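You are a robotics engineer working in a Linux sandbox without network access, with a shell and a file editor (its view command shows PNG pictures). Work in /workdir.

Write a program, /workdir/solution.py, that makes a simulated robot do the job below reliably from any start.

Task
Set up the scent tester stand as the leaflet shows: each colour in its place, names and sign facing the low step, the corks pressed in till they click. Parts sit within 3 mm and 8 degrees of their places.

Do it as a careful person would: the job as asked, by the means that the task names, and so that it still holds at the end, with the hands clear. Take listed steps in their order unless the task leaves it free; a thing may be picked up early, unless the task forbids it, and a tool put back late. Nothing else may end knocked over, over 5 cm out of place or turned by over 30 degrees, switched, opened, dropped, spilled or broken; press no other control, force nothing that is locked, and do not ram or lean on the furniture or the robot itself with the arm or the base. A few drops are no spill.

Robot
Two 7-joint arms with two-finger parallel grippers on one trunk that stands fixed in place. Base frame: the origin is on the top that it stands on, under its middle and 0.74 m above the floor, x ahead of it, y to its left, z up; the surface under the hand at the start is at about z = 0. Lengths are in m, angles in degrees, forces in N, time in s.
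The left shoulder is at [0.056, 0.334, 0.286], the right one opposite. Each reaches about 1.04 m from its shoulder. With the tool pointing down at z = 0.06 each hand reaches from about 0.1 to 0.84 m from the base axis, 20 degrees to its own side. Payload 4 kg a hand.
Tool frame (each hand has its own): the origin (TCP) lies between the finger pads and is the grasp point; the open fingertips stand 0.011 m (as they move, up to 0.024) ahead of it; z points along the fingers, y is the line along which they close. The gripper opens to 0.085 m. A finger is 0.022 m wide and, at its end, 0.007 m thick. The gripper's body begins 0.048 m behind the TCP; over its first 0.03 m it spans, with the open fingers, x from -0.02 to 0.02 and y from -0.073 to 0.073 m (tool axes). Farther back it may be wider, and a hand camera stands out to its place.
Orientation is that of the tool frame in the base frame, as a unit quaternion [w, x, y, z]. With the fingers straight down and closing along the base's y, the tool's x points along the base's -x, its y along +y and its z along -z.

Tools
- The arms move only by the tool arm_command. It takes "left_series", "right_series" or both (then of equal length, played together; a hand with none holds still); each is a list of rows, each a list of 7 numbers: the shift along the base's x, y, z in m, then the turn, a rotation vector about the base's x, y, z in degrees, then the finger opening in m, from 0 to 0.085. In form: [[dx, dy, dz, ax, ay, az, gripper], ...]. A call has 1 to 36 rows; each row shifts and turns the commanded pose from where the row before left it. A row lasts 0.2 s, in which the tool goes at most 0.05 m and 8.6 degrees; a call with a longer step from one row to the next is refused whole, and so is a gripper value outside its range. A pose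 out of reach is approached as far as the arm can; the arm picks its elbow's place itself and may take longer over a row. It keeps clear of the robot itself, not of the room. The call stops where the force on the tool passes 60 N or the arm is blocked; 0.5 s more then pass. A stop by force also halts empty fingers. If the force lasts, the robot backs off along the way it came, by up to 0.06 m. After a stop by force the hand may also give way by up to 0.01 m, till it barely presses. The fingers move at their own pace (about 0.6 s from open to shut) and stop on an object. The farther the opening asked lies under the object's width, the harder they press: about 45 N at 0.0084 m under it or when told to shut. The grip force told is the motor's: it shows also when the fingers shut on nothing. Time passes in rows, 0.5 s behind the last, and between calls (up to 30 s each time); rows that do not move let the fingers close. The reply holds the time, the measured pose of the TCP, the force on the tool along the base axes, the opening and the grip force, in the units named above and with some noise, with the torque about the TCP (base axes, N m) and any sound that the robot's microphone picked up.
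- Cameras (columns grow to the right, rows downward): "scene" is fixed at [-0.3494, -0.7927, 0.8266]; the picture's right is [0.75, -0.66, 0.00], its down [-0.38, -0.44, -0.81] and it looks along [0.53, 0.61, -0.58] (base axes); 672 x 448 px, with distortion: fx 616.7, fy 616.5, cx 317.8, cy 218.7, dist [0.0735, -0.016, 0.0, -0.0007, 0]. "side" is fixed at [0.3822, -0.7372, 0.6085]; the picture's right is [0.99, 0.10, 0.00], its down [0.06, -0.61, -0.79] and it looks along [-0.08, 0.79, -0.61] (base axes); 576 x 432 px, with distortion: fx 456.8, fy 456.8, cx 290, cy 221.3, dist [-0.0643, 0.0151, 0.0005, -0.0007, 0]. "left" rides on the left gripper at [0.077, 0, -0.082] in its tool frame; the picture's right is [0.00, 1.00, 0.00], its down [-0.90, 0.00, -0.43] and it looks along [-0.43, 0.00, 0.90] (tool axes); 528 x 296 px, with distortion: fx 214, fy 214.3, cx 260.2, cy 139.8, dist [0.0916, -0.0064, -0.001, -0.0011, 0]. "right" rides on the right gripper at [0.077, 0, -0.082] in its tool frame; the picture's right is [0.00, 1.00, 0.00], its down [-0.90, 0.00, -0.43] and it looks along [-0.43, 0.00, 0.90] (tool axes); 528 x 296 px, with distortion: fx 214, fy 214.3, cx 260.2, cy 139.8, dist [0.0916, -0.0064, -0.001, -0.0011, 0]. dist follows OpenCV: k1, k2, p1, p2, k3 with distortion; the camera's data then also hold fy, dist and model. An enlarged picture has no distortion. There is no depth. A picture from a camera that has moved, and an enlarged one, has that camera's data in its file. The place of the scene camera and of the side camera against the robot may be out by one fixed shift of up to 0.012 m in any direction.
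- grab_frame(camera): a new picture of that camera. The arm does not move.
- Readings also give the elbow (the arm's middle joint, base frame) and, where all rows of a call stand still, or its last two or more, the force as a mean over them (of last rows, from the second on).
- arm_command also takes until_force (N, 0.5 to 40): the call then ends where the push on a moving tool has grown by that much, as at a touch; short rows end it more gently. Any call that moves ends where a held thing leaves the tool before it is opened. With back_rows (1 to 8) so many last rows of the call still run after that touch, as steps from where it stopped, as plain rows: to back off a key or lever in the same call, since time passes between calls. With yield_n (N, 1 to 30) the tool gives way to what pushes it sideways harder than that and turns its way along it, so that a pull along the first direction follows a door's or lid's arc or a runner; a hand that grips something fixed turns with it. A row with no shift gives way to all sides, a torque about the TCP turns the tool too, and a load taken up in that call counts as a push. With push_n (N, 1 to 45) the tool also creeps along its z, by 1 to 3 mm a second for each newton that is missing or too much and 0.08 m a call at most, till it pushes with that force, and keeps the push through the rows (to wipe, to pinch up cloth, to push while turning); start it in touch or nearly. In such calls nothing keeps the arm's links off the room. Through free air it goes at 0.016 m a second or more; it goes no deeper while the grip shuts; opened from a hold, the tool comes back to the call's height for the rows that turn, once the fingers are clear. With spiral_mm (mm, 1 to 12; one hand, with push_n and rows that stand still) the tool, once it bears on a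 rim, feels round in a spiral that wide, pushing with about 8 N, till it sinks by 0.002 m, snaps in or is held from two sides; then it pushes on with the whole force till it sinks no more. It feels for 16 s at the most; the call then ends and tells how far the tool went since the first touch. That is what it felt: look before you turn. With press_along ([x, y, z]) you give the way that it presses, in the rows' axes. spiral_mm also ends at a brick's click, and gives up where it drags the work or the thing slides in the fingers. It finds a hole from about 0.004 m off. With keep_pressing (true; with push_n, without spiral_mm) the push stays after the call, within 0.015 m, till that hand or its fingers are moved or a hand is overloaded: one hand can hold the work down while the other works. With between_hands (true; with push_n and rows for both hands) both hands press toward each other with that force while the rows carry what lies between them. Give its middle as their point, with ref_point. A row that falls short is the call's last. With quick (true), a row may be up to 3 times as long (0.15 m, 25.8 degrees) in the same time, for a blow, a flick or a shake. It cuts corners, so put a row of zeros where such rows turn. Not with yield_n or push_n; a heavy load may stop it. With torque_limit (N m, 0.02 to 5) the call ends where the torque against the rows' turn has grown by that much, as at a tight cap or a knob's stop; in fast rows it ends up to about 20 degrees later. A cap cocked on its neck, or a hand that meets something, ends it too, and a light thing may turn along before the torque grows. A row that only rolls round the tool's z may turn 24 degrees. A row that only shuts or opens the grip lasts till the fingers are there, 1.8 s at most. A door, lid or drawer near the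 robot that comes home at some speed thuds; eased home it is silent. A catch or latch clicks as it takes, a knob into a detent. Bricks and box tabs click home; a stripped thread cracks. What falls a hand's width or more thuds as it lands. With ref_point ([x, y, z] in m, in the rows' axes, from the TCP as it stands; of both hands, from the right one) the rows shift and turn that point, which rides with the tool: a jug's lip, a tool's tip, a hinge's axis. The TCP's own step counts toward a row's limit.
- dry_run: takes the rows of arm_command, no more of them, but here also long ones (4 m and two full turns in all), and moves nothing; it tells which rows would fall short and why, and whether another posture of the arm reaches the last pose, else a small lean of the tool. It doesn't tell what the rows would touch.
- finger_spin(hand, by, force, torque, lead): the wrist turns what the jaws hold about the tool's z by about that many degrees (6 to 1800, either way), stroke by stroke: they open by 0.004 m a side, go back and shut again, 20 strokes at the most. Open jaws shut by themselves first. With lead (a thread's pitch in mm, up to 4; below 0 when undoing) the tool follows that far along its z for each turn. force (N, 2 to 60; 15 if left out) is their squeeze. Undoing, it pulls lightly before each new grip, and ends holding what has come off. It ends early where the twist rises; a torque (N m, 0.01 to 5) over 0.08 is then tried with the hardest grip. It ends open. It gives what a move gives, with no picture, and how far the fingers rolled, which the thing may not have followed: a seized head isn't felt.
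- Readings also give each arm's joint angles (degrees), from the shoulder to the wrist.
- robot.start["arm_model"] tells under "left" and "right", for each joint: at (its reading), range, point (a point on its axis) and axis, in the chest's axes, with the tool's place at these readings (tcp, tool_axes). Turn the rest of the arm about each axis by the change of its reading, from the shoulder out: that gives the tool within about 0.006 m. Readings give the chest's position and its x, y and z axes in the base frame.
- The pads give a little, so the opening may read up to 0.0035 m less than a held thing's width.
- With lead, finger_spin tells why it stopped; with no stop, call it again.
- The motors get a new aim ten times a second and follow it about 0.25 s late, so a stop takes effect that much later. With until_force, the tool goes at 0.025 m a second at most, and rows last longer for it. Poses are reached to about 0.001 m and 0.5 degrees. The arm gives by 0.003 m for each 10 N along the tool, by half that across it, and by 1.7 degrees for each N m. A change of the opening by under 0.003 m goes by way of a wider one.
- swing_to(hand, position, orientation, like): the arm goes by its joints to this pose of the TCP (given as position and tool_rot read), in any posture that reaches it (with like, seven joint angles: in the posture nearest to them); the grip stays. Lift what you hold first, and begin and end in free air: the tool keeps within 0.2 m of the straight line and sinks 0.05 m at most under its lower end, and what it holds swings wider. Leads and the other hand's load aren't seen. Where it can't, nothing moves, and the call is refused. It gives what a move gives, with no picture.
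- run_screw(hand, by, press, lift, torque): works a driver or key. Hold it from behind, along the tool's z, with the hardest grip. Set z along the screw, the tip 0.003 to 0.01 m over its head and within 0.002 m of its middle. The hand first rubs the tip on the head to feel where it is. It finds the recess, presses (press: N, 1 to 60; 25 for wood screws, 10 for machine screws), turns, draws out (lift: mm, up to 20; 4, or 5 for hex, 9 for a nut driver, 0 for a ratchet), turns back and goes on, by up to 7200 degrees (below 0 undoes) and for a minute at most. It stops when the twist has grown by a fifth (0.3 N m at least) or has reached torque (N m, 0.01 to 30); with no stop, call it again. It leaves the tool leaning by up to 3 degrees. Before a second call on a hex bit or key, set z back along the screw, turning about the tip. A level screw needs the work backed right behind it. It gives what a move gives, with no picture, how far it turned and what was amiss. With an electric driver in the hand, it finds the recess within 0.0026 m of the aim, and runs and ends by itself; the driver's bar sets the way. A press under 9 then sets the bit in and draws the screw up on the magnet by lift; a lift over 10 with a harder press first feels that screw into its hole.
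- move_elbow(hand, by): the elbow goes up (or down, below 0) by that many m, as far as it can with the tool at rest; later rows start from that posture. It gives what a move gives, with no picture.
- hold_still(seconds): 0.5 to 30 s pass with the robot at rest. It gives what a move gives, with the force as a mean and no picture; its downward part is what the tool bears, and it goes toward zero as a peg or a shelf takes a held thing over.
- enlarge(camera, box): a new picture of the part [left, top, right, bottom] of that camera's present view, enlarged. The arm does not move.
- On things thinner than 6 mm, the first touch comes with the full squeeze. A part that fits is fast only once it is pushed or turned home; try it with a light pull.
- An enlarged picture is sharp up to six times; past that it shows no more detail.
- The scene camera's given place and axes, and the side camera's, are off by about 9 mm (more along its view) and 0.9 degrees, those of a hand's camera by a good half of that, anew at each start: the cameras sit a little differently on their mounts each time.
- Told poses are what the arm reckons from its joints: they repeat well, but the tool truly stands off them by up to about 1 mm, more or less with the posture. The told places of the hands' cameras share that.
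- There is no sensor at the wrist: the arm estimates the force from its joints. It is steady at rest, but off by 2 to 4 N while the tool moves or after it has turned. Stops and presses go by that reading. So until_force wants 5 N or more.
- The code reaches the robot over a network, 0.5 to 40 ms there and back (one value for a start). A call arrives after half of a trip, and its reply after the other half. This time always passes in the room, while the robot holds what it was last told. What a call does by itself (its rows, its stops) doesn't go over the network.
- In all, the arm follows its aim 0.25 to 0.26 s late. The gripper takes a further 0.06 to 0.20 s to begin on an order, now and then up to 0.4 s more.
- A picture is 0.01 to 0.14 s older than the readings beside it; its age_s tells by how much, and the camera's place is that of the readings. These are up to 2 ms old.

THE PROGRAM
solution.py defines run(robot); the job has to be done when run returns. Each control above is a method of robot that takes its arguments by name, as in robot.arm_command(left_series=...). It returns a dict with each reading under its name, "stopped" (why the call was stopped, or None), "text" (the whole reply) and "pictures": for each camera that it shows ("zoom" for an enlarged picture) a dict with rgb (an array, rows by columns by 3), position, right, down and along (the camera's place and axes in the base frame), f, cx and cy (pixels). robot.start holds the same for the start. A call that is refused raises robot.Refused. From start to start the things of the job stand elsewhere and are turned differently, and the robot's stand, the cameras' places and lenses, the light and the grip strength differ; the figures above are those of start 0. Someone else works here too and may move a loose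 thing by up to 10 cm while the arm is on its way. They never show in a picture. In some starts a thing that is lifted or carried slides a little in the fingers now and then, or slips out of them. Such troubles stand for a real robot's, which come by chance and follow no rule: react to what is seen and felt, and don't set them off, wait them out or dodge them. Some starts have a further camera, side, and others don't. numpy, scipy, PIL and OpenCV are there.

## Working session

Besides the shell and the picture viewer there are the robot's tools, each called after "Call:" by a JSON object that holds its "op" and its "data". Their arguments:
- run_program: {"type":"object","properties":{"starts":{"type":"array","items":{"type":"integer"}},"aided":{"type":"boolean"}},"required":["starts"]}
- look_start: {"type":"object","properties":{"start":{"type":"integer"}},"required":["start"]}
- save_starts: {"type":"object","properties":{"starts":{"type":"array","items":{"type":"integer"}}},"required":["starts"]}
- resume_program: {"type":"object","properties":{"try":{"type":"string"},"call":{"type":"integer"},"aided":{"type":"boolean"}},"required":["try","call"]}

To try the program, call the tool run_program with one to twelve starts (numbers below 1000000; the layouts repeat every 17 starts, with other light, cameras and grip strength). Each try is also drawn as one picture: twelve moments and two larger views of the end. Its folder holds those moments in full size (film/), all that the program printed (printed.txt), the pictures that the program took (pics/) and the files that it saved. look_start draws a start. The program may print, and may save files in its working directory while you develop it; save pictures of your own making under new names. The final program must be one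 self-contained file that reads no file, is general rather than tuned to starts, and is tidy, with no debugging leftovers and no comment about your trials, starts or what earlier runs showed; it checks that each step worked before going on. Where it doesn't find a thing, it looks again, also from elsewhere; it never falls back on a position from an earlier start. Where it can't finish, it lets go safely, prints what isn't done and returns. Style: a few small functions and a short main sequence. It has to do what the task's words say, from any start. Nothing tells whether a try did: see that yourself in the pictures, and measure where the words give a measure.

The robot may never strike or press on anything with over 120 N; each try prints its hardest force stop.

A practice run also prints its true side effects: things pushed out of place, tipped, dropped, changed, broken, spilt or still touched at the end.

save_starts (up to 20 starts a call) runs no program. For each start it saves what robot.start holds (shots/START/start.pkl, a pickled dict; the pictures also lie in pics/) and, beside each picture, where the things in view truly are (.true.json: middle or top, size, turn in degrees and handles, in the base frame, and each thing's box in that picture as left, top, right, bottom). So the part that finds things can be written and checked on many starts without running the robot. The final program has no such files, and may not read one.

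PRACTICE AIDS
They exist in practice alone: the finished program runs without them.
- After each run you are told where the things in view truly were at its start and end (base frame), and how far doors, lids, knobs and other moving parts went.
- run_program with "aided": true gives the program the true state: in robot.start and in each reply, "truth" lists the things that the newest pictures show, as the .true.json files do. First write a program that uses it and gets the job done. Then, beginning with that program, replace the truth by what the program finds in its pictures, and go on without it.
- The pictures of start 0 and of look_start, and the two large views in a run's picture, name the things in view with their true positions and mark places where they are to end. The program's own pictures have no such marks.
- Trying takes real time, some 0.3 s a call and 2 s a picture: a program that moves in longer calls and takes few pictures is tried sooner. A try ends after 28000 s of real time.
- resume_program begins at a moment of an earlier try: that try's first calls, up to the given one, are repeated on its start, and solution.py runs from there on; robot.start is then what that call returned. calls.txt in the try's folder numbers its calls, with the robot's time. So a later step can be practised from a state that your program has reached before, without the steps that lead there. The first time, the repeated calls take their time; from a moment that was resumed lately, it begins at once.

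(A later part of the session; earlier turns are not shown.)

```bash
cd /workdir && cat src/c_arm.py src/d_bench.py
```

```text
# ---------------------------------------------------------------- the arms

UPPER_ARM, FOREARM, WRIST = 0.4208, 0.3144, 0.3095
SIDES = {'left': 1, 'right': -1}
JOINT_LOW = np.array([-175, -126, -175, 2, -175, -117, -175])
JOINT_HIGH = np.array([175, 126, 175, 145, 175, 117, 175])
PARKED = np.array([0, -15, 0, 60, 0, 85, 0])
DOWN = turn(x=180)
# The table with the air just over it, which a travelling hand keeps out of.
TABLE = standing(shift(z=-0.1), 3, 3, 0.13)
# The arms' feet and the post between them, each with some room round it.
POST = standing(shift(z=0.1) @ turn(y=-15), 0.064, 0.064, 0.8, True)
ROBOT_SOLIDS = [standing(shift(0.06, 0.33 * side), 0.116, 0.116, 0.36, True) for side in SIDES.values()] + [
    POST, standing(shift(), 0.116, 0.116, 0.09, True), standing(shift(-0.018, 0, 0.07), 0.21, 0.07, 0.05)]


def fingertip(opening):
    """How far the fingertips stand ahead of the TCP."""
    return np.sqrt(0.057 ** 2 - (opening / 2 - 0.006) ** 2) - 0.0328


def finger_solids(opening):
    inner, tip, solids = opening / 2, fingertip(opening), []
    for side in (1, -1):
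        def level(half_x, near, far, z):
            return corners((-half_x, half_x), (side * near, side * far), (z,))
        joint = level(0.019, inner, inner + 0.031, tip - 0.047)
        solids += [np.vstack([level(0.011, inner, inner + 0.007, tip), level(0.011, inner, inner + 0.007, tip - 0.006)]),
                   np.vstack([level(0.011, inner, inner + 0.013, tip - 0.006), level(0.011, inner, inner + 0.013, tip - 0.047)]),
                   np.vstack([joint, level(0.019, 0.005, 0.062 + 0.18 * opening, -0.062 - 0.3 * opening)])]
    return solids


def skin(solids, spacing):
    """Points spread over solids, each given as two rectangles of four corners."""
    blends = np.array([np.kron([1 - a, a], [1 - b, b]) for a in (0, 0.5, 1) for b in (0, 0.5, 1)])
    return np.vstack([blends @ level for solid in solids
                      for level in np.linspace(solid[:4], solid[4:], 2 + int(norm(solid[0] - solid[4]) / spacing))])


HAND_BODY = np.vstack(
    [skin([corners((-0.055, 0.055), (-0.02, 0.02), (-0.079, -0.117)), corners((0.055, 0.1), (-0.02, 0.02), (-0.078, -0.115)),
           corners((0.04, 0.083), (-0.047, 0.047), (-0.133, -0.175))], 0.008)]
    + [ring(0.04 if z > -0.13 else 0.048 if z > -0.25 else 0.06, z, count=12)[:, 0]
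       for z in np.arange(-0.085, -0.38, -0.03)])


@functools.cache
def hand_points(opening):
    return np.vstack([skin(finger_solids(opening), 0.004), HAND_BODY])


def euler_zyz(pose, near):
    """Angles about z, y and z that give the pose's turn, the first within 90 of `near`."""
    first, second = heading(pose[:, 2]), np.degrees(np.arccos(np.clip(pose[2, 2], -1, 1)))
    if abs(wrap(first - near)) > 90:
        first, second = wrap(first + 180), -second
    return [first, second, heading((turn(y=-second) @ turn(z=-first) @ pose)[:, 0])]


def upright(x, y, z, yaw):
    return shift(x, y, z) @ turn(z=yaw) @ DOWN


class Arm:
    """One arm with its gripper and camera. `aim` is the pose that it was last sent to."""

    def __init__(self, robot, name, heard):
        self.robot, self.name, self.side, self.heard = robot, name, SIDES[name], heard
        self.shoulder = shift(0.06, 0.33 * self.side, 0.2858)
        self.ready = upright(0.35, 0.3 * self.side, 0.34, 0)
        self.parked_other = standing(shift(y=-0.66 * self.side) @ self.shoulder @ turn(y=PARKED[1]), 0.09, 0.09, UPPER_ARM, True)
        self.signs = np.array([-self.side, 1, self.side, 1, self.side, 1, self.side])
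        self.mount, self.white, self.picture = np.zeros(6), None, None
        self.opening, self.reading = 0.085, robot.start
        self.aim = self.pose

    def call(self, control, **arguments):
        """Works a control of the robot; returns why it was stopped, or None."""
        try:
            self.reading = getattr(self.robot, control)(**arguments)
        except self.robot.Refused as refusal:
            raise Trouble(f'{control} was refused: {refusal}') from refusal
        self.heard += re.findall(r'snap|pop', str(self.reading.get('heard')))
        if self.opening == 0 and self.read('width') < 0.002:
            raise Trouble('the fingers are empty')
        return self.reading['stopped']

    def read(self, what):
        return np.array(self.reading[f'{self.name}_{what}'])

    @property
    def pose(self):
        pose = shift(*self.read('position'))
        pose[:3, :3] = Rotation.from_quat(self.read('tool_rot'), scalar_first=True).as_matrix()
        return pose

    def pose_at(self, joints):
        q = joints * self.signs
        return (self.shoulder @ turn(z=q[0]) @ turn(y=q[1]) @ turn(z=q[2]) @ shift(z=UPPER_ARM) @ turn(y=q[3])
                @ shift(z=FOREARM) @ turn(z=q[4]) @ turn(y=q[5]) @ turn(z=q[6] + 180) @ shift(z=WRIST))

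    def joints_at(self, pose):
        """Elbow-up joint angles for the pose; None if one would be at its limit or the forearm too near the robot."""
        wrist = apply(pose, (0, 0, -WRIST)) - self.shoulder[:3, 3]
        far = norm(wrist)
        if not 0.2 < far < UPPER_ARM + FOREARM - 0.008:
            return None
        bend, rise, slope = np.degrees(np.arccos([
            (far ** 2 - UPPER_ARM ** 2 - FOREARM ** 2) / (2 * UPPER_ARM * FOREARM),
            (far ** 2 + UPPER_ARM ** 2 - FOREARM ** 2) / (2 * UPPER_ARM * far), wrist[2] / far]))
        upper_arm = turn(z=heading(wrist)) @ turn(y=slope - rise)
        forearm = apply(self.shoulder, np.linspace(UPPER_ARM * upper_arm[:3, 2], wrist, 8))
        if wrist[0] < 0.05 and distances(forearm, [POST, self.parked_other], most=1).min() < 0.058:
            return None
        hand = (upper_arm @ turn(y=bend)).T @ pose @ turn(z=180)
        joints = np.array([heading(wrist), slope - rise, 0, bend] + euler_zyz(hand, 0)) * self.signs
        return joints if np.all((joints > JOINT_LOW + 3) & (joints < JOINT_HIGH - 3)) else None

    def routes(self, start, end):
        """Yields ways from one set of joint angles to another, the lowest and shortest first."""
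        def lifted(joints, dz):
            return self.joints_at(raised(self.pose_at(joints), dz))

        for lifts in sorted(itertools.product((0, 0.04, 0.09, 0.16), repeat=2), key=sum):
            first, last = (lifted(q, dz) if dz else q for q, dz in zip((start, end), lifts))
            if first is None or last is None:
                continue
            middle, height = (first + last) / 2, max(self.pose_at(q)[2, 3] for q in (first, last))
            detours = [self.joints_at(upright(x, y * self.side, height + 0.02, 0)) for x, y in ((0.3, 0.1), (0.33, 0.3))]
            for between in [[], [lifted(middle, 0.05)]] + [[np.append(q[:6], middle[6])] for q in detours if q is not None]:
                if all(joints is not None for joints in between):
                    yield [start] + [first] * bool(lifts[0]) + between + [last] * bool(lifts[1]) + [end]

    def swing(self, joints):
        pose = self.pose_at(joints)
        quaternion = Rotation.from_matrix(pose[:3, :3]).as_quat(scalar_first=True)
        stopped = self.call('swing_to', hand=self.name, position=pose[:3, 3].tolist(),
                            orientation=quaternion.tolist(), like=joints.tolist())
        self.aim = self.pose if stopped else pose
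        if stopped:
            raise Trouble(stopped)

    def play(self, rows, **options):
        return self.call('arm_command', **{f'{self.name}_series': [[*row, self.opening] for row in rows]}, **options)

    def move(self, pose, step=0.015, **options):
        """Goes straight toward the pose; returns why it was stopped, or None."""
        way = pose[:3, 3] - self.aim[:3, 3]
        twist = Rotation.from_matrix(pose[:3, :3] @ self.aim[:3, :3].T).as_rotvec(degrees=True)
        count = int(np.clip(np.ceil(max(norm(way) / step, norm(twist) / 5)), 1, 36))
        stopped = self.play([(np.append(way, twist) / count).tolist()] * count, **options)
        short = (pose[:3, 3] - self.pose[:3, 3]) @ way / (way @ way + 1e-12) if stopped else 0
        self.aim = shift(*-short * way) @ pose
        return stopped

    def go(self, pose, **options):
        """Goes straight to the pose, through what should be free air."""
        for _ in range(2):
            stopped = self.move(pose, **options)
            if gap(pose, self.pose) < 0.0025:
                return
            if stopped:
                raise Trouble(stopped)
            self.aim = self.pose
        raise Trouble('the arm fell short')

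    def grip(self, opening):
        self.opening = min(float(opening), 0.085)
        self.play([[0] * 6])

    def look(self, points=None):
        """A picture with the arm at rest: the whole one, or enlarged round the points."""
        self.call('hold_still', seconds=0.5)
        if points is None:
            picture = self.picture = self.robot.grab_frame(camera=self.name)['pictures'][self.name]
        else:
            pixels = View(self.picture, self.pose, self.mount, self.white).project(points)
            size = np.array(self.picture['rgb'].shape[1::-1])
            low, high = np.clip([pixels.min(axis=0) - 8, pixels.max(axis=0) + 8], 0, size)
            half = size / 2 * np.clip(((high - low) / size).max(), 1 / 4, 0.95)
            middle = np.clip((low + high) / 2, half, size - half)
            box = np.round([*(middle - half), *(middle + half)]).astype(int).tolist()
            picture = self.robot.enlarge(camera=self.name, box=box)['pictures']['zoom']
        fingers = [apply(self.pose, solid) for solid in finger_solids(float(self.read('width')))]
        return View(picture, self.pose, self.mount, self.white).hide(fingers, depth=0)

# ---------------------------------------------------------------- grips and ways

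HOVER, PAD, MOST_TILT = 0.06, 0.011, 58
# How far from the top the fingers reach down a part: as a rule, and where there is little room.
GRIP_DEPTHS = {'plaque': (0.018, 0.012), 'sign': (0.035, 0.022), 'jar': (0.022, 0.014), 'cork': (0.0105, 0.007),
               'shaker': (0.026, 0.016)}
LEANS = (0, 12, 22, 35, 45, 55, 70, 90, 110, 125, 135, 145, 160, 180)
Grip = namedtuple('Grip', 'cost pose width opening')
# A plan whose grip has no width drags the part; one with a wall then tips it up against that wall.
Plan = namedtuple('Plan', 'cost arm grip pick goal wall', defaults=[None])


def grip_on(kind, axes, lean, depth, cost):
    """A grip that closes along the y of these axes, and comes from their z, leaning about y."""
    across, width, height = np.abs(axes[:3, :3].T @ SHAPES[kind][:3])
    sin, cos = np.sin(np.radians(lean)), np.cos(np.radians(lean))
    aside = np.sign(lean % 180 and lean) * ((depth - across / 2) * sin ** 2 if width < 0.01 else
                                            min(PAD * abs(sin), across / 2 - PAD * abs(cos) - 0.001))
    level = (height / 2 - min(depth, height - 0.001) + PAD * abs(sin)) * (1 if abs(lean) <= 90 else -1)
    pose = axes @ shift(aside, 0, level) @ DOWN @ turn(y=lean) @ shift(z=-fingertip(width))
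    return Grip(cost, pose, width, width + (0.007 if width < 0.01 else 0.011))


def grips(kind):
    """Yields the grips on a part, the usual ones first."""
    usual, shallow = GRIP_DEPTHS[kind]
    for lean in (sign * lean for lean in LEANS for sign in (1, -1)[:1 + bool(lean % 180)]):
        depths = [(usual, 0), (shallow, 2)] if abs(lean) < 30 else [(0.037, 0), (usual, 2 + abs(lean) // 30)]
        for (depth, cost), yaw in itertools.product(depths, (0,) if SHAPES[kind].round else (0, 180)):
            yield grip_on(kind, turn(z=yaw), lean, depth, cost)
    if SHAPES[kind].round:
        yield from (grip_on(kind, turn(x=x), 0, depth, 6) for x in (90, -90) for depth in (0.027, 0.016))
    elif kind == 'plaque':
        for axes, lean, yaw in itertools.product((turn(), turn(y=90)), (45, 35, 135, 145, 90), (90, -90)):
            yield from (grip_on(kind, axes @ turn(z=yaw), sign * lean, depth, cost)
                        for sign in (1, -1) for depth, cost in ((0.028, 6), (0.0205, 8)))


def fingertips(part):
    """The fingertips set on top of a part, as a grip in an upright frame at its middle."""
    opening, axis = 0.06 if part.kind == 'sign' else 0.004, np.abs(part.pose[2, :3]).argmax()
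    top = part.shape[axis] / 2 / abs(part.pose[2, axis])
    return Grip(0, shift(z=top + fingertip(opening)) @ DOWN, 0, opening)


def dragged(pose, start, goal):
    """The poses that something goes through which rides on a part, as that is dragged toward a goal."""
    middle, (x, y), yaw = shift(*start[:3, 3]), (goal - start)[:2, 3], heading((goal @ inv(start))[:, 0])
    return np.array([middle @ shift(x * k, y * k) @ turn(z=yaw * k) @ inv(middle) @ pose for k in np.linspace(0, 1, 12)])


def tipping(wall, yaw):
    """The tool's poses as the fingertips push the lying sign to a wall and lift its edge in an arc, bearing
    on it all the way. The wall's frame lies at its foot, with y into it."""
    _, thickness, height, _ = SHAPES['sign']
    slopes = np.radians(np.arange(0, 91, 5))
    radii = height - np.interp(slopes, np.radians([45, 60, 90]), [0, 0.002, 0.002])
    ys = np.interp(slopes, np.radians([0, 45]), [0.003, 0.008]) - radii * np.cos(slopes) - 0.7 * thickness * np.sin(slopes)
    zs = radii * np.sin(slopes) + 0.3 * thickness * np.cos(slopes)
    return np.array([wall @ upright(0, y - PAD, z + fingertip(0.06), yaw) for y, z in [(ys[0] - 0.014, zs[0]), *zip(ys, zs)]])


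def tilt(tool):
    return angle(tool[:, 2], -UP)


def hover(tool, height=HOVER):
    """The pose from which the hand looks at a part, and comes down on it."""
    return tool @ shift(z=height / tool[2, 2])


def clearance(poses, body, solids):
    return min(distances(apply(pose, body), solids).min() for pose in poses)


def steps_along(route, step):
    """Joint angles along a route, no farther apart than the step."""
    return [joints for a, b in itertools.pairwise(route)
            for joints in np.linspace(a, b, 2 + int(np.abs((b - a) / step).max()))[1:]]


def crowding(poses, hand, solids):
    """The cost of the hand having little room at these poses."""
    room = clearance(poses, hand, solids)
    return 1000 * max(0, 0.006 - room) + 5000 * max(0, -room) if room > -0.004 else np.inf


def tool_pose(arm, kind, pose, grip, solids, bound=np.inf):
    """The cost and the pose of the tool that holds a part at this pose, upright and with room round
    it if it can be. The pose is None where the cost would pass the bound."""
    hand, best, roll = hand_points(grip.opening), (bound, None), arm.read('joint angles')[6]
    for spin in range(0, 360, 15) if SHAPES[kind].round else (0,):
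        tool = pose @ turn(z=spin) @ grip.pose
        cost = tilt(tool) / 6
        if tilt(tool) > MOST_TILT or cost >= best[0] or apply(tool, hand)[:, 2].min() < -0.0005:
            continue
        ends = hover(tool), raised(tool, HOVER)
        joints = [arm.joints_at(end) for end in (tool, *ends)]
        if any(q is None for q in joints):
            continue
        cost += abs(joints[0][6] - roll) / 200 + max(0, abs(joints[0][6]) - 150) / 20
        if cost < best[0] and cost + crowding([tool], hand, solids) < best[0]:
            cost += crowding(np.vstack([np.linspace(tool, end, 4) for end in ends]), hand, solids)
            best = (cost, tool) if cost < best[0] else best
    return best


class Bench:
    """What is known of the table and all on it, and the ways of the arms over it."""

    def __init__(self, robot):
        self.heard, self.parts = [], []
        self.arms = [Arm(robot, name, self.heard) for name in SIDES]
        self.block, self.rack = Fixture(BLOCK_EDGES, BLOCK_SOLIDS), Fixture(RACK_EDGES, RACK_SOLIDS)
        self.leaflet = Fixture(LEAFLET_EDGES, LEAFLET_SOLIDS)
        self.arm = self.held = self.grip = None

    @property
    def clicked(self):
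        return self.heard[-1:] == ['snap']

    def known(self, but=None):
        return [part for part in self.parts if not part.lost and part not in (but, self.held)]

    def solids(self, but=None):
        return (ROBOT_SOLIDS + self.block.solids + self.rack.solids + self.leaflet.solids
                + [part.solid for part in self.known(but)])

    def parts_on(self, fixture):
        return [part for part in self.known() if fixture.bears(part.pose)]

    def place(self, fixture, pose):
        """Notes a new pose of the block or the rack, and of all that stands on it. Returns the change."""
        change = pose @ inv(fixture.pose)
        for part in self.parts_on(fixture):
            part.pose = change @ part.pose
        fixture.pose, fixture.lost = pose, False
        return change

    def look(self, points=None, at=None):
        """A view from the working hand, with what the other parts hide marked."""
        solids = [part.solid for part in self.known(but=at)]
        if self.held not in (None, at):
            solids.append(Solid(self.arm.pose @ inv(self.grip.pose), self.held.shape))
        return self.arm.look(points).hide(map(hull, solids))

    def body(self):
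        """Points of the working hand and of what it holds, in the tool's frame."""
        if self.held is None:
            return hand_points(self.arm.opening)
        return np.vstack([hand_points(self.grip.width), hull(Solid(inv(self.grip.pose), self.held.shape))])

    def use(self, arm):
        """Parks the working arm, high and out of the way, and brings this one."""
        if arm is not self.arm:
            if self.arm is not None:
                self.travel(self.arm.ready)
                self.arm.swing(PARKED)
            self.arm = arm
            if arm is not None:
                arm.swing(arm.joints_at(arm.ready))

    def travel(self, goal):
        """Swings the working arm to the pose, by the simplest way that keeps well clear of everything."""
        arm, body, solids = self.arm, self.body(), self.solids() + [TABLE]
        start, end = arm.read('joint angles'), arm.joints_at(goal)
        if end is None:
            raise Trouble('a pose is out of reach')

        def room(steps):
            return clearance(map(arm.pose_at, steps), body, solids)

        best, enough = (-1, None), min(0.025, room([start, end]) - 0.002)
        for route in arm.routes(start, end):
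            this = room(steps_along(route, (3, 3, 5, 3, 5, 5, 10)))
            best = (this, route) if this > best[0] + 0.001 else best
            if best[0] >= enough:
                break
        note('  travel room', round(best[0], 4), round(enough, 4), len(best[1])) if best[0] < max(enough, 0.005) else 0
        if best[0] < min(enough, 0.003):
            raise Trouble('there is no free way')
        for joints in steps_along(best[1], (60, 60, 360, 360, 360, 360, 360)):
            arm.swing(joints)

    def resting_places(self, part):
        """Free places, each with a cost, where a part can be set down to be gripped anew."""
        solids, (length, width, height, is_round) = self.solids(), part.shape
        spots = corners(np.arange(0.14, 0.48, 0.04), np.arange(-0.36, 0.45, 0.04), (0.02,))
        room = distances(spots, solids, most=0.09) - norm(spots - part.pose[:3, 3], axis=1) / 12
        spots = spots[np.argsort(-room)[:12:3], :2]
        if is_round:
            erect = [shift(x, y, height / 2) for x, y in spots]
        else:
            slots = [self.block.pose @ resting(part.kind, 0, SIGN_Y, HIGH - HOLE)] + [
                self.rack.pose @ slot for slot in (RACK_SLOTS if part.kind == 'plaque' else [RACK_SIGN])]
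            others = [other.solid for other in self.known()]
            sideways = shift(z=(length - height) / 2)
            erect = [slot @ turn(z=yaw) @ way for slot in slots for yaw in (0, 180)
                     for way in (turn(), sideways @ turn(y=90))
                     if distances(apply(slot, FINE[part.kind][:, 0]), others).min() > 0.005]
        lying = [shift(x, y, width / 2) @ turn(z=yaw) @ turn(x=roll)
                 for x, y in spots for yaw in range(0, 360, 90) for roll in (-90, 90)[:2 - is_round]]
        return [(20, pose) for pose in erect] + [(45, pose) for pose in lying if part.kind != 'sign']

    def carry(self, part, start, goal, bound=np.inf):
        """The plan, cheaper than the bound, that takes the part from one pose to another in one grip."""
        best, solids = Plan(bound, None, None, None, goal), self.solids(but=part)
        for grip, arm in itertools.product(grips(part.kind), self.arms):
            cost = grip.cost + 2 * (arm is not self.arm) + sum(
                3 + 5 * np.allclose(old.grip.pose, grip.pose) for old in part.failed if old.arm is arm)
            pick_cost, pick = tool_pose(arm, part.kind, start, grip, solids, best.cost - cost)
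            if pick is not None:
                put_cost, put = tool_pose(arm, part.kind, goal, grip, solids, best.cost - cost - pick_cost)
                best = best if put is None else Plan(cost + pick_cost + put_cost, arm, grip, pick, goal)
        return best

    def can_follow(self, arm, tools, opening, solids):
        tools = np.vstack([tools, raised(tools[[0, -1]], HOVER)])
        return all(arm.joints_at(tool) is not None for tool in tools) and crowding(tools, hand_points(opening), solids) < 4

    def drag(self, part, goals):
        """The plan that drags the part to the first of the goals, each a pose and a wall or None, that has a free way."""
        solids, points, grip = self.solids(but=part), COARSE[part.kind][:, 0], fingertips(part)
        least = np.clip(clearance([part.pose], points, solids), -0.003, 0) - 0.001
        for goal, wall in goals:
            if clearance(dragged(part.pose, part.pose, goal), points, solids) < least:
                continue
            for arm, yaw in itertools.product(sorted(self.arms, key=lambda arm: arm is not self.arm), range(0, 360, 30)):
                tool = shift(*part.pose[:3, 3]) @ turn(z=heading(part.pose[:, 0]) + yaw) @ grip.pose
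                tools = dragged(tool, part.pose, goal)
                if self.can_follow(arm, tools, grip.opening, solids) and (wall is None or self.can_follow(
                        arm, tipping(wall, heading((inv(wall) @ tools[-1])[:, 0])), grip.opening, solids)):
                    return Plan(0, arm, grip, tool, goal, wall)
        return None

    def open_places(self, part):
        """Yields places near a part that have more room round them, the best first."""
        ways = np.array([turn(z=yaw)[:3, 0] * far for yaw in range(0, 360, 15) for far in (0.025, 0.05, 0.09, 0.14)])
        solids, points = self.solids(but=part), apply(part.pose, COARSE[part.kind][:, 0])
        now, *rooms = (distances(points + way, solids, most=0.06).min() for way in (0, *ways))
        for k in np.argsort(norm(ways, axis=1) / 8 - rooms):
            x, y, _ = part.pose[:3, 3] + ways[k]
            if rooms[k] > now + 0.004 and 0.1 < x < 0.6 and abs(y) < 0.5:
                yield shift(*ways[k]) @ part.pose, None

    def wall_places(self, sign):
        """Places where the sign, lying flat, has its lower edge by a side of the rack or the block, the nearest first."""
        places, face_up = [], sign.pose[2, 1] < 0
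        for (pose, shape), side in itertools.product((self.rack.solids[0], self.block.solids[0]), range(4)):
            half_x, half_y = np.roll(shape[:2], side) / 2
            for x in np.linspace(0.05 - half_x, half_x - 0.05, 3):
                wall = pose @ turn(z=90 * side) @ shift(x, -half_y, -shape.height / 2)
                goal = wall @ shift(0, -0.048, 0.0025) @ turn(x=90) @ turn(z=180 * face_up)
                places.append((gap(goal, sign.pose) + abs(x), goal, wall))
        return [place[1:] for place in sorted(places, key=lambda place: place[0])]

    def plan(self, part, seat):
        """The arm and the grip that take the part to its seat, or to a resting place on the way there."""
        best = self.carry(part, part.pose, seat)
        for extra, place in self.resting_places(part):
            if extra < best.cost and (first := self.carry(part, part.pose, place, best.cost - extra)).arm:
                cost = extra + first.cost + self.carry(part, place, seat, 80).cost
                best = first._replace(cost=cost) if cost < best.cost else best
        if best.arm is None or len(part.failed) > 3 or clearance(
                [best.pick], hand_points(best.grip.opening), self.solids(but=part)) < 0:
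            is_flat_sign = part.kind == 'sign' and part.pose[2, 3] < 0.005
            best = is_flat_sign and self.drag(part, self.wall_places(part)) or self.drag(part, self.open_places(part)) or best
        if best.arm is None:
            raise Trouble('no hand can get at it')
        note('  plan', best.arm.name, round(best.cost, 1), 'grip', six(best.grip.pose), 'w', round(best.grip.width, 3), 'tilt', round(tilt(best.pick)), 'goal', 'seat' if best.goal is seat else six(best.goal), 'WALL' * (best.wall is not None))
        return best
```

```bash
cd /workdir && cat src/e_find.py src/f_job.py
```

```text
# ---------------------------------------------------------------- finding things

MIDDLE = shift(0.3, 0, 0.02)
FLIPS = [turn(), turn(x=180), turn(y=180), turn(z=180)]
FACES = np.array([turn(), turn(x=180), turn(x=90), turn(x=-90), turn(y=90), turn(y=-90)])
# Where a spot lies in the tool's frame for a wide and for a close look at it.
WIDE, CLOSE = shift(-0.07, 0, 0.225), shift(-0.08, 0, 0.11)
# A patch of each part that bears writing or holes: its pose, with z outward, and its half sizes.
PRINTS = {'plaque': (shift(0, -0.0025, 0.006) @ turn(x=90), 0.015, 0.005),
          'sign': (shift(0, -0.0025, 0.018) @ turn(x=90), 0.03, 0.018), 'shaker': (shift(z=0.024), 0.012, 0.012)}
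SURE, INKED = 0.3, 7


def around(pose, half):
    return pose[:3, 3] + corners((-half, half), (-half, half), (-0.02, 0.02))


def sweep(bench, x):
    """Views of the table from along the working arm's side of it."""
    views = []
    for y in (0.38, 0.22, 0.06, -0.1):
        bench.travel(upright(x, y * bench.arm.side, 0.32, -90 * bench.arm.side))
        views.append(bench.arm.look())
    return views


def calibrate(bench):
    """Finds how the working hand's camera sits, and the block's exact pose, from views of the block."""
    arm, block, views = bench.arm, bench.block.pose, []
    outward = heading(block[:3, 3] - arm.shoulder[:3, 3])
    for yaw, aside in ((-90, 0.05), (-90, -0.05), (0, 0), (90, 0)):
        pose = upright(*block[:2, 3], 0.19, outward + yaw * arm.side) @ shift(0.025, aside)
        if arm.joints_at(pose) is not None and clearance([pose], bench.body(), bench.solids()) > 0.01:
            bench.travel(pose)
            views.append(arm.look(apply(block, BLOCK_EDGES[:, 0])))
    if len(views) < 2:
        raise Trouble('the block was not found')

    def moved(x):
        return block @ nudge([x[6], x[7], 0, 0, 0, x[8]])

    x, share = fit(lambda x: [(view.remount(x[:6]), placed(moved(x), BLOCK_EDGES)) for view in views],
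                   np.array([4, 4, 6, 0.5, 0.5, 0.5, 10, 10, 3]), [20, 16, 12, 8, 6, 4, 3, 2, 2])
    note('calib', arm.name, len(views), x, round(share, 2), xyy(moved(x)))
    if share < 0.75:
        raise Trouble('the block was not found')
    arm.mount, bench.block.pose = x[:6], moved(x)


def find_leaflet(mosaic):
    pose = mosaic.search(LEAFLET_LINES, range(-110, -69, 2))
    return fit_pose(mosaic.views, LEAFLET_EDGES, pose, (20, 5, 0, 0, 0, 2), (16, 8, 4, 2, 2))[0]


def by_colour(mosaic, models):
    """Which of the models has which of the plan's colours."""
    scores = np.reshape([[mosaic.likeness(model, colour) for colour in PLAN] for model in models], (-1, len(PLAN)))
    note('  colours', {list(PLAN)[j]: round(float(scores[i, j]), 2) for i, j in zip(*linear_sum_assignment(-scores))})
    return {list(PLAN)[j]: i for i, j in zip(*linear_sum_assignment(-scores))}


def find_plates(mosaic, rack):
    """The poses of the sign and of the plaques in the rack, as lists by kind and colour."""
    slots = [rack @ slot for slot in RACK_SLOTS]
    colours = by_colour(mosaic, [placed(slot, line((-0.02, 0, 0.009), (0.02, 0, 0.009), 0.002)) for slot in slots])
    return {('sign', None): [rack @ RACK_SIGN], **{('plaque', colour): [slots[k]] for colour, k in colours.items()}}


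def find_round(mosaic, solids):
    """The poses of the round parts that stand on the table, as lists by kind and colour."""
    def tops(kind, colour=None, least=0.7):
        return [resting(kind, x, y, 0) for score, x, y in mosaic.tops(kind)
                if score > least and distances(np.array([[x, y, 0.01]]), solids)[0] > 0.01
                and (not colour or mosaic.likeness(ring(0.006, SHAPES[kind].height, x, y), colour) > 0.4)]

    jars = tops('jar', 'white')
    colours = by_colour(mosaic, [placed(jar, ring(0.016, 0.019)) for jar in jars])
    return {('cork', 'tan'): tops('cork', 'tan'), ('shaker', None): tops('shaker', least=0.9),
            **{('jar', colour): [jars[k]] for colour, k in colours.items()}}


def survey(bench, x):
    """Finds the block, the leaflet, the rack and the parts. Parts that do not show are noted as lost."""
    views = []
    for arm in bench.arms:
        bench.use(arm)
        new = sweep(bench, x)
        arm.white = np.median([view.white for view in new], axis=0)
        if not views:
            mosaic = Mosaic(new)
            bench.block.pose, bench.leaflet.pose = mosaic.search(BLOCK_EDGES), find_leaflet(mosaic)
        calibrate(bench)
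        views += [view.remount(arm.mount) for view in new]
    mosaic = Mosaic(views)
    bench.leaflet.pose = find_leaflet(mosaic)
    rack, share = fit_pose(views, FULL_RACK_EDGES, mosaic.search(FULL_RACK_EDGES), (3, 3, 0, 0, 0, 2))
    note('rack', xyy(rack), round(share, 2), 'leaflet', xyy(bench.leaflet.pose))
    if share < 0.5:
        raise Trouble('the rack was not found')
    bench.rack.pose = rack
    found = find_plates(mosaic, rack) | find_round(mosaic, bench.solids())
    for kind, colour in SEATS:
        key = kind, 'tan' if kind == 'cork' else colour
        bench.parts.append(Part(*key, found[key].pop(0)) if found.get(key) else Part(*key, MIDDLE, lost=True))
    note('stock', [(p.kind, p.colour, *(p.pose[:2, 3] * 1000).round().astype(int).tolist(), *['LOST'] * p.lost) for p in bench.parts if p.shape.round or p.lost])


def look_round(bench, spot, place, points=None):
    """Views of a spot from four sides, as far as the nearer hand can get there."""
    if bench.arm.side * spot[1, 3] < -0.1:
        bench.use(bench.arms[int(spot[1, 3] < 0)])
    arm, views = bench.arm, []
    arm.grip(0.085)
    for yaw in (-135, -45, 45, 135):
        best = upright(*spot[:3, 3], heading((spot - arm.shoulder)[:3, 3]) + yaw) @ inv(place)
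        for pose in (shift(*share * (arm.ready - best)[:3, 3]) @ best for share in np.linspace(0, 1, 16)):
            if arm.joints_at(pose) is not None and clearance([pose], bench.body(), bench.solids()) > 0.025:
                bench.travel(pose)
                views.append(bench.look(points))
                break
    return views


def refit(bench, spot):
    """Looks where the block or the rack under a spot is exactly. Returns how it has shifted."""
    fixture = next((fixture for fixture in (bench.block, bench.rack) if fixture.bears(spot)), None)
    if fixture is None:
        return np.eye(4)
    pose, share = fit_fixture([bench.look(around(spot, 0.07))], fixture, bench.parts_on(fixture), fixture.pose)
    note('  refit', 'block' if fixture is bench.block else 'rack', six(inv(fixture.pose) @ pose)[[0, 1, 5]], round(share, 2))
    fixture.lost = share < 0.5
    if fixture.lost:
        raise Trouble('the block or the rack is not where it was')
    return bench.place(fixture, pose)


def find_fixture(bench, fixture):
    """Finds the block or the rack again."""
    views = look_round(bench, fixture.pose, WIDE)
    rough = Mosaic(views).search(fixture.edges, heading(fixture.pose[:, 0]) + np.arange(-60, 61, 3))
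    pose, share = fit_fixture(views, fixture, bench.parts_on(fixture), rough)
    note('  found fixture', six(inv(fixture.pose) @ pose), round(share, 2))
    if share < 0.5:
        raise Trouble('the block or the rack was not found')
    bench.place(fixture, pose)


def confirm(bench, part, reach):
    """Looks whether the part is about where it should be, a round one within reach (mm), and notes its pose."""
    refit(bench, part.pose)
    frame, spread = None, (reach, reach, 0, 0, 0, 0) if part.shape.round else (1.5, 1.5, 0, 0, 0, 1)
    lies = not part.shape.round and angle(part.pose[:, 2], UP) > 15
    if not part.shape.round and not lies:
        frame, spread = part.pose @ shift(z=HOLE / 2 - part.shape.height / 2), (1, 0.5, 0, 7, 0, 1)
    view = bench.look(around(part.pose, part.shape.length / 2 + 0.012), at=part)
    seen = fit_part([view], part, part.pose, spread, frame, bench.solids(but=part))
    note('  confirm', six(inv(part.pose) @ seen.pose), round(seen.mean, 2), truth_of(part, seen.pose))
    part.lost = seen.mean < (0 if lies else SURE)
    part.pose = part.pose if seen.mean < SURE else seen.pose


def fallen_poses(bench, part, spot, spread, count):
    """Random poses in which a part may have come to rest round a spot, most of them on one of its faces."""
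    poses = nudge(RANDOM.uniform(-180, 180, (count, 1)) * np.eye(6)[5]) @ FACES[RANDOM.integers(6, size=count)]
    poses[::4, :3, :3] = Rotation.random(len(poses[::4]), RANDOM).as_matrix()
    poses[:, :3, 3] = RANDOM.normal(spot[:3, 3], spread, (count, 3))
    on_table = -(poses[:, 2, :3] @ hull(Solid(np.eye(4), part.shape)).T).min(axis=1)
    aloft = distances(poses[:, :3, 3] * (1, 1, 0), bench.block.solids + bench.rack.solids) < part.shape.length / 5
    poses[:, 2, 3] = np.where(aloft, np.abs(poses[:, 2, 3]) % 0.1, on_table)
    return poses[distances(poses[:, :3, 3], bench.solids()) > 0]


def levelled(pose):
    """The pose turned by the least that puts its steepest axis upright."""
    axis = pose[:3, np.abs(pose[2, :3]).argmax()]
    level = pose.copy()
    level[:3, :3] = Rotation.align_vectors(UP, axis * np.sign(axis[2]))[0].as_matrix() @ pose[:3, :3]
    return level


def lowest(part, pose):
    return hull(Solid(pose, part.shape))[:, 2].min()


def fit_at_rest(views, part, rough):
    """Fits a part near a rough pose: once level, and once askew, which counts for a little less."""
    askew = fit_part(views, part, rough, (1, 1, 1, 3, 3, 3), rough)
    pose = levelled(askew.pose @ turn(z=heading(askew.pose[2]) * part.shape.round))
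    aloft = lowest(part, pose) > 0.004
    level = fit_part(views, part, pose if aloft else raised(pose, -lowest(part, pose)), (1, 1, aloft, 0, 0, 2))
    return level, askew._replace(score=0.9 * askew.score)


def seek(bench, views, part, spot, spread, count):
    """Sightings of a part that may lie in any way round a spot, the likeliest first."""
    model, sightings = COARSE[part.kind], []
    poses = ranked(views, model, fallen_poses(bench, part, spot, spread, count), 0.003, part.colour)[0][:600]
    while len(poses) and len(sightings) < 16:
        alike = (norm(poses[:, :3, 3] - poses[0, :3, 3], axis=1) < 0.015) & (np.abs(poses[:, :3, 2] @ poses[0, :3, 2]) > 0.8)
        rough = search(views, model, poses[alike][:40], (5, 5, 5, 15, 15, 15), part.colour, blur=0.002)
        for flip in FLIPS[:1 + part.shape.round]:
            sightings += fit_at_rest(views, part, rough @ flip)
        poses = poses[~alike]
    return sorted((seen for seen in sightings if lowest(part, seen.pose) > -0.003
                   and distances(seen.pose[None, :3, 3], bench.solids())[0] > 0), key=lambda seen: -seen.score)


def ink(views, kind, pose):
    """How strong the strokes are where the part's print should be; None if no view shows that."""
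    patch, half_x, half_y = PRINTS[kind]
    x, y = np.meshgrid(np.arange(-half_x, half_x, 0.0008), np.linspace(-half_y, half_y, 12))
    points, found = apply(pose @ patch, np.dstack([x, y, 0 * x])), []
    for view in views:
        seen = view.shows(points + 0.01 * (pose @ patch)[:3, 2])[:, 1:]
        if angle((view.pose - pose)[:, 3] / gap(view.pose, pose), (pose @ patch)[:, 2]) < 72 and seen.mean() > 0.5:
            found.append(norm(np.diff(view.sample(view.project(points)), axis=1), axis=2)[seen].mean())
    return max(found, default=None)


def read(views, part, pose):
    """The pose turned over as the part's print tells, or else as near as can be to how it was last."""
    poses = sorted((pose @ flip for flip in FLIPS), key=lambda other: -np.sum(other[:3, :3] * part.pose[:3, :3]))
    inks = [ink(views, part.kind, other) for other in poses]
    note('  inks', [value and round(float(value), 1) for value in inks])
    best = np.argmax([INKED if value is None else value for value in inks])
    part.unread = inks[best] is None
    return poses[best]


def examine(bench, part, spot):
    """Looks closely from all sides whether the part is at this spot, and how it lies there."""
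    part.lost = True
    views = look_round(bench, spot, CLOSE, around(spot, part.shape.length / 2 + 0.02))
    sightings = seek(bench, views, part, spot, 0.004, 20000)
    for seen in sightings[:1]: note('  close', six(seen.pose), round(seen.score), round(seen.mean, 2), 'next', [(round(s.score), round(angle(s.pose[:, 2], seen.pose[:, 2]))) for s in sightings[1:6]])
    if not sightings or sightings[0].mean < SURE:
        return
    pose = read(views, part, sightings[0].pose) if part.kind in PRINTS else sightings[0].pose
    for other in bench.known():
        other.lost = not other.done and distances(apply(pose, FINE[part.kind][:, 0]), [other.solid]).min() < -0.003
    part.pose, part.lost = pose @ turn(z=(heading(pose[2]) + 90) * part.shape.round), False
    note('  settled', six(part.pose), 'unread' * part.unread, truth_of(part, part.pose))


def locate(bench, part):
    """Searches for a lost part: round where it was last, then all over the table."""
    for x, y in [part.pose[:2, 3], *itertools.product((0.15, 0.45), (-0.35, 0, 0.35)), (0.62, -0.35)]:
        spot = shift(x, y, 0.02)
        for rough in seek(bench, look_round(bench, spot, WIDE), part, spot, 0.09, 300000)[:1]:
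            note('  rough', six(rough.pose), round(rough.score), round(rough.mean, 2), truth_of(part, rough.pose))
            if rough.mean > SURE / 2:
                examine(bench, part, rough.pose)
        if not part.lost:
            return
    raise Trouble('a part was not found')

# ---------------------------------------------------------------- moving the parts

TRIES, SEATED = 14, 0.0025


def approach(bench, part, plan):
    """Brings the hand over the part and looks at it. Returns the tool's pose on the part, or None
    if that is not where the plan has it."""
    planned = part.pose
    bench.use(plan.arm)
    plan.arm.grip(plan.grip.opening)
    bench.travel(hover(plan.pick))
    confirm(bench, part, 10)
    return None if part.lost or gap(planned, part.pose) > 0.005 else part.pose @ inv(planned) @ plan.pick


def drag(bench, part, plan, tool):
    """Drags a part with the fingertips on top of it; then tips it up, if the plan has a wall for that."""
    arm = bench.arm
    arm.go(raised(tool, 0.025), until_force=10)
    if not arm.move(raised(tool, -0.01), step=0.002, until_force=6):
        raise Trouble('the fingertips missed it')
    arm.move(dragged(arm.aim, part.pose, plan.goal)[-1], step=0.005, push_n=6)
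    arm.aim, part.pose = arm.pose, plan.goal
    note('  dragged', six(arm.pose), arm.read('contact_force'))
    arm.go(raised(arm.aim, 0.03))
    if plan.wall is not None:
        start, *arc = tipping(plan.wall, heading((inv(plan.wall) @ arm.aim)[:, 0]))
        arm.go(raised(start, 0.03))
        arm.go(start, step=0.004, until_force=8)
        arm.go(arc[0], step=0.002, until_force=25)
        if arm.play([[*(b - a)[:3, 3], 0, 0, 0] for a, b in itertools.pairwise(arc)], until_force=25):
            arm.aim = arm.pose
            raise Trouble('it does not tip up')
        arm.aim, part.pose = arc[-1], plan.wall @ resting('sign', 0, 0.005, 0)
        note('  tipped', six(inv(arm.aim) @ arm.pose), arm.read('contact_force'))
        arm.go(raised(arm.aim, 0.03), step=0.002)


def pick(bench, part, grip, tool):
    arm = bench.arm
    arm.go(hover(tool, 0.04), until_force=10)
    arm.go(tool, step=0.004, until_force=8)
    arm.grip(0)
    if not 0.7 * grip.width < arm.read('width') < grip.width + 0.004:
        raise Trouble('the grip missed it')
    bench.held, bench.grip = part, grip
    arm.go(raised(tool, HOVER), step=0.006)


def in_hand(bench):
    """The held part's pose in the tool's frame: as seen, where the camera can tell, or else as gripped."""
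    arm, part, gripped = bench.arm, bench.held, inv(bench.grip.pose)
    if not part.shape.round:
        return gripped
    view = bench.look(around(arm.pose @ gripped, 0.03), at=part)
    seen = fit_part([view], part, arm.pose @ gripped, (10, 0.5, 10, 0, 8, 0), arm.pose @ shift(*gripped[:3, 3]))
    note('  in hand', six(inv(arm.pose) @ seen.pose @ inv(gripped) @ shift(*gripped[:3, 3])) - six(shift(*gripped[:3, 3])), round(seen.mean, 2), truth_of(part, seen.pose))
    return inv(arm.pose) @ seen.pose if seen.mean > SURE else gripped


def insert(bench, tool, spiral):
    """Lowers the held part till it bears, and feels for the hole if it bears too high.
    Returns how much too high the tool stays; 0 once a cork has clicked."""
    arm = bench.arm

    def height():
        return 0 if bench.clicked else arm.pose[2, 3] - tool[2, 3]

    arm.go(raised(tool, 0.022), until_force=10)
    if not arm.move(raised(tool, -0.01), step=0.002, until_force=8):
        raise Trouble('nothing bears it')
    note('  stop', round((arm.pose - tool)[2, 3] * 1000, 1), bench.heard)
    if SEATED < height() < 0.019:
        arm.play([[0] * 6] * 3, push_n=10, spiral_mm=spiral, press_along=[0, 0, -1])
        arm.aim = arm.pose
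        note('  spiral', ((arm.pose - tool)[:3, 3] * 1000).round(1), bench.heard)
        arm.move(raised(tool, (arm.pose - tool)[2, 3]), step=0.001, until_force=6)
    return height()


def put(bench, goal):
    """Sets the held part down at the goal and lets go. Tells whether it went down the whole way."""
    arm, part, grip = bench.arm, bench.held, bench.grip
    tool = tool_pose(arm, part.kind, goal, grip, bench.solids())[1]
    if tool is None:
        raise Trouble('the hand cannot get at the place')
    bench.travel(raised(tool, HOVER))
    goal = tool @ inv(grip.pose)
    for spiral in (2.5, 4):
        arm.go(raised(goal @ grip.pose, 0.035), until_force=10)
        goal = refit(bench, goal) @ goal
        height = insert(bench, goal @ inv(in_hand(bench)), spiral)
        if height < (SEATED if part.kind == 'cork' else HOLE - SEATED):
            break
    arm.grip(grip.opening)
    part.pose, bench.held = raised(goal, height * (height > SEATED)), None
    arm.go(hover(arm.aim))
    return height < SEATED


def press(bench, cork):
    """Pushes a cork that sits loose on its jar home, with the fingertips."""
    grip = Grip(0, shift(z=cork.shape.height / 2 + fingertip(0.004)) @ DOWN, 0.004, 0.004)
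    options = [(*tool_pose(arm, 'cork', cork.pose, grip, bench.solids(but=cork)), arm) for arm in bench.arms]
    _, tool, arm = min(options, key=lambda option: option[0])
    if tool is None:
        raise Trouble('no hand can get at it')
    bench.use(arm)
    arm.grip(grip.opening)
    bench.travel(hover(tool, 0.03))
    arm.move(raised(tool, -0.01), step=0.002, until_force=16)
    note('  press', round((arm.pose - tool)[2, 3] * 1000, 1), bench.heard)
    cork.done = arm.pose[2, 3] - tool[2, 3] < 0.001 or bench.clicked
    cork.lost = not cork.done
    arm.go(hover(tool))


def let_go(bench):
    """After a failed step: sets down what the hand still holds, opens it and draws it back."""
    arm, part = bench.arm, bench.held
    if part is not None and arm.read('width') > 0.002:
        with contextlib.suppress(Trouble):
            arm.go(raised(arm.aim, 0.03), until_force=10)
            return put(bench, part.pose)
        with contextlib.suppress(Trouble):
            arm.move(raised(arm.aim, -0.2), step=0.006, until_force=8)
    if bench.held is not None:
        part.pose, bench.held = arm.pose @ inv(bench.grip.pose), None
    with contextlib.suppress(Trouble):
        arm.grip(max(arm.opening, bench.grip.opening if part else arm.read('width') + 0.008))
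        arm.move(hover(arm.aim, np.clip(0.15 - arm.aim[2, 3], 0, HOVER)), until_force=15)


def at_home(part, seat):
    top = (0, 0, part.shape.height / 2)
    turned = max(angle(part.pose[:, k], seat[:, k]) for k in (2, 0)[:2 - part.shape.round])
    return turned < 7 and norm(apply(part.pose, top) - apply(seat, top)) < 0.004


def advance(bench, part, key):
    """Takes the next step that this part needs."""
    for fixture in (bench.block, bench.rack):
        if fixture.lost:
            find_fixture(bench, fixture)
    for lost in [other for other in bench.parts if other.lost]:
        locate(bench, lost)
    seat = bench.block.pose @ SEATS[key]
    if not at_home(part, seat):
        move_part(bench, part, seat)
    elif part.unread:
        examine(bench, part, part.pose)
    elif part.kind == 'cork' and not bench.clicked:
        press(bench, part)
    else:
        part.done = True


def move_part(bench, part, seat):
    """Takes the part to its seat, or to a resting place on the way, and looks how it stands there."""
    plan, block, is_down = bench.plan(part, seat), bench.block.pose, False
    try:
        tool = approach(bench, part, plan)
        if tool is None:
            return
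        if plan.grip.width:
            pick(bench, part, plan.grip, tool)
            is_down = put(bench, plan.goal)
        else:
            drag(bench, part, plan, tool)
            part.failed, part.lost = (), True
    except Trouble:
        part.failed += (plan,) * bool(bench.held is None or bench.arm.read('width') > 0.002)
        raise
    if is_down and plan.goal is seat and part.kind != 'sign':
        confirm(bench, part, 1.5)
        part.pose = bench.block.pose @ inv(block) @ seat
    elif plan.grip.width:
        refit(bench, part.pose)
        examine(bench, part, part.pose)


def install(bench, key):
    """Sets one part into its seat, trying again where a step fails."""
    kind, colour = key
    part = min((part for part in bench.parts if not part.done and part.kind == kind and part.colour in (colour, 'tan')),
               key=lambda part: gap(part.pose, bench.block.pose @ SEATS[key]))
    bench.heard.clear()
    reason = 'it does not stay in its place'
    note('==', kind, colour)
    for _ in range(TRIES):
        try:
            advance(bench, part, key)
        except Trouble as trouble:
            note('TROUBLE', trouble, truth_of(part, None))
            let_go(bench)
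            reason, part.lost = str(trouble), not part.done
        if part.done:
            return
    raise Trouble(reason)


def take_stock(bench):
    """Surveys the table, from other places if need be."""
    bench.use(bench.arms[1])
    for x in (0.35, 0.27):
        with contextlib.suppress(Trouble):
            return survey(bench, x)
    survey(bench, 0.42)


def run(robot):
    bench, left = Bench(robot), list(SEATS)
    try:
        take_stock(bench)
        while left:
            install(bench, left[0])
            left.pop(0)
    except Trouble as trouble:
        print(f'Stopped, as {trouble}. Not done:', ', '.join(f'{colour or "the"} {kind}' for kind, colour in left))
    with contextlib.suppress(Trouble):
        bench.use(None)
```

```bash
cd /workdir && cp -r src dev/src_v2_tip && cat dev/tail.py lg.sh ev.sh && grep -h "  close" runs/*/*/log.txt 2>/dev/null | head -0; ls runs runs/012 | head -60
```

```text
# ---- development wrapper
import pickle as _pickle, time as _time, traceback as _tb
_log = open('log.txt', 'w'); _full = open('full.txt', 'w'); _n = [0]
np.set_printoptions(precision=4, suppress=True, linewidth=200)
def note(*a):
    print(_n[0], *a, file=_log, flush=True); print(*a, file=_full, flush=True)
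def _detail(*a):
    print(*a, file=_full, flush=True)
def xyy(p):
    return np.array([*(p[:3, 3] * 1000), heading(p[:, 0])]).round(2)
def six(p):
    return np.array([*(p[:3, 3] * 1000), *Rotation.from_matrix(p[:3, :3]).as_rotvec(degrees=True)]).round(2)
_truth = {}
def truth_of(part, pose):
    t = _truth.get(_name(part.kind, part.colour))
    if t is None: return ''
    if pose is None: return t['centre'], t['yaw'], t['tilt']
    if part.kind == 'cork' and np.linalg.norm(pose[:3, 3] - t['centre']) > 0.02: return ''
    return f"| T {((pose[:3, 3] - t['centre']) * 1000).round(1)} tilt {round(angle(pose[:, 2], UP))}/{t['tilt']}" + ('' if part.shape.round else f" yaw {round(heading(pose[:, 0]))}/{t['yaw']}")
def _name(kind, colour):
    return {'plaque': f'{colour} name plaque', 'jar': f'{colour} scent tester', 'sign': 'tester sign', 'shaker': 'steel shaker', 'cork': 'tester cork'}.get(kind)
def _watch(new, r):
    for t in new:
        o = _truth.get(t['name'])
        if o and t['tilt'] + o['tilt'] < 1000 and (np.linalg.norm(np.subtract(t['centre'], o['centre'])) > 0.003 or abs(t['tilt'] - o['tilt']) > 3):
            if (t['foot_top_z'][0] < 0.008 or t['tilt'] > 10 or 'block' in t['name']):
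                note('  MOVED', t['name'], o['centre'], o['yaw'], o['tilt'], '->', t['centre'], t['yaw'], t['tilt'])
class _Proxy:
    def __init__(s, robot):
        s.r, s.start, s.Refused, s.n, s.rec = robot, robot.start, robot.Refused, 0, []
    def __getattr__(s, name):
        def call(**kw):
            s.n += 1; _n[0] = s.n
            try:
                r = getattr(s.r, name)(**kw)
            except s.Refused as e:
                note(f'  #{s.n} {name} REFUSED {e}'); s.rec.append((name, kw, str(e))); raise
            keep = dict(r)
            _watch(r.get('truth') or [], r)
            _truth.update({t['name']: t for t in r.get('truth') or []})
            if r.get('pictures'):
                keep['pictures'] = {k: {**p, 'rgb': cv2.imencode('.png', p['rgb'])[1]} for k, p in r['pictures'].items()}
            s.rec.append((name, kw, keep))
            h = kw.get('hand') or kw.get('camera') or ('left' if 'left_series' in kw else 'right')
            extra = {k: v for k, v in r.items() if not k.startswith(('left_', 'right_', 'chest', 'text', 'truth', 'time', 'stopped', 'pictures', 'left joints', 'right joints', 'taken', 'head pan')) and 'times; it' not in k}
            opts = {k: v for k, v in kw.items() if not k.endswith('series') and k not in ('hand', 'position', 'orientation', 'like', 'camera')}
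            if r.get('stopped'): r = {**r}; short = str(r['stopped'])[:110]
            if name != 'hold_still' or extra:
                (note if (r.get('stopped') and 'as was asked' not in r['stopped']) or (extra and set(extra) != {'heard'}) or extra.get('heard', 'snap') != 'snap' else _detail)(f'  #{s.n} {name[:7]} {h[0]}', opts or '', *([f"t={r['time']} p={r[h+'_position']} F={r[h+'_contact_force']} w={r[h+'_width']} g={r[h+'_grasp_force']}"] if 'time' in r else []), 'STOP ' + short if r.get('stopped') else '', extra or '')
            return r
        return call
_run = run
_advance = advance
def advance(bench, part, key):
    L = lambda a: None if a is None else np.round(a, 6).tolist()
    state = dict(arms=[(L(a.mount), L(a.white), a.opening) for a in bench.arms], arm=bench.arms.index(bench.arm), fixtures=[L(f.pose) for f in (bench.block, bench.rack, bench.leaflet)],
                 parts=[(p.kind, p.colour, L(p.pose), p.lost, p.unread, p.done) for p in bench.parts], key=key)
    print(_n[0], state, file=open('states.txt', 'a'))
    return _advance(bench, part, key)
def _restore(bench, state):
    for a, (m, w, o) in zip(bench.arms, state['arms']):
        a.mount, a.white, a.opening = np.array(m), np.array(w, np.float32), o
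        a.picture = a.robot.grab_frame(camera=a.name)['pictures'][a.name]
    bench.arm = bench.arms[state['arm']]
    for f, p in zip((bench.block, bench.rack, bench.leaflet), state['fixtures']): f.pose = np.array(p)
    bench.parts = [Part(k, c, np.array(p), l, u, d) for k, c, p, l, u, d in state['parts']]
#HOOK
def run(robot):
    p = _Proxy(robot)
    _truth.update({t['name']: t for t in robot.start.get('truth') or []})
    try:
        _run(p)
    except BaseException:
        note(_tb.format_exc()); raise
    finally:
        _pickle.dump((robot.start, p.rec), open('rec.pkl', 'wb'))
#!/bin/sh
grep -v "refit\|colours\|rough\|close\|inks\|^[0-9]* calib\|^[0-9]* rack\|^[0-9]* stock" runs/$1/log.txt | sed "s/; the commanded pose.*\(got\|one\)//; s/stopped \(in row [0-9]* \)*([a-z]* hand): //; s/  */ /g" | cut -c1-${W:-180}
#!/bin/sh
# the unusual events of runs
for d in "$@"; do echo "--- $d"; cat runs/$d/printed.txt; awk '/==/{h=$3" "$4; if(odd)print "      ."; odd=0} /MOVED|TROUBLE|spiral \[|press|travel|REFUSED|heard|STOP|Error|!!|rough|DROP|fixture/{odd=1} odd&&!/==/{print h": "$0}' runs/$d/log.txt | sed "s/; the commanded pose.*measured one//; s/stopped \(in row [0-9]* \)*([a-z]* hand): //; s/scent tester/jar/; s/name plaque/plq/; s/  */ /g" | cut -c1-${W:-190}; done
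runs:
002_start1
003_start1
004_start0
005_start0
005_start11
005_start5
006_start0
007_start0
008_start0
009_start1
009_start11
009_start13
009_start2
009_start3
009_start6
009_start8
009_start9
010_start1
011_start1
012_start0
012_start10
012_start12
012_start14
012_start15
012_start2
012_start3
012_start4
012_start5
012_start7
013_start15
013_start4
013_start6
013_start8
014_start0
014_start1
014_start11
014_start13
014_start16
014_start9
015_start17
015_start18
015_start19
015_start20
016_start1
017_start9
018_start2
018_start3
019_start13
020_start13ls: cannot access 'runs/012': No such file or directory
```

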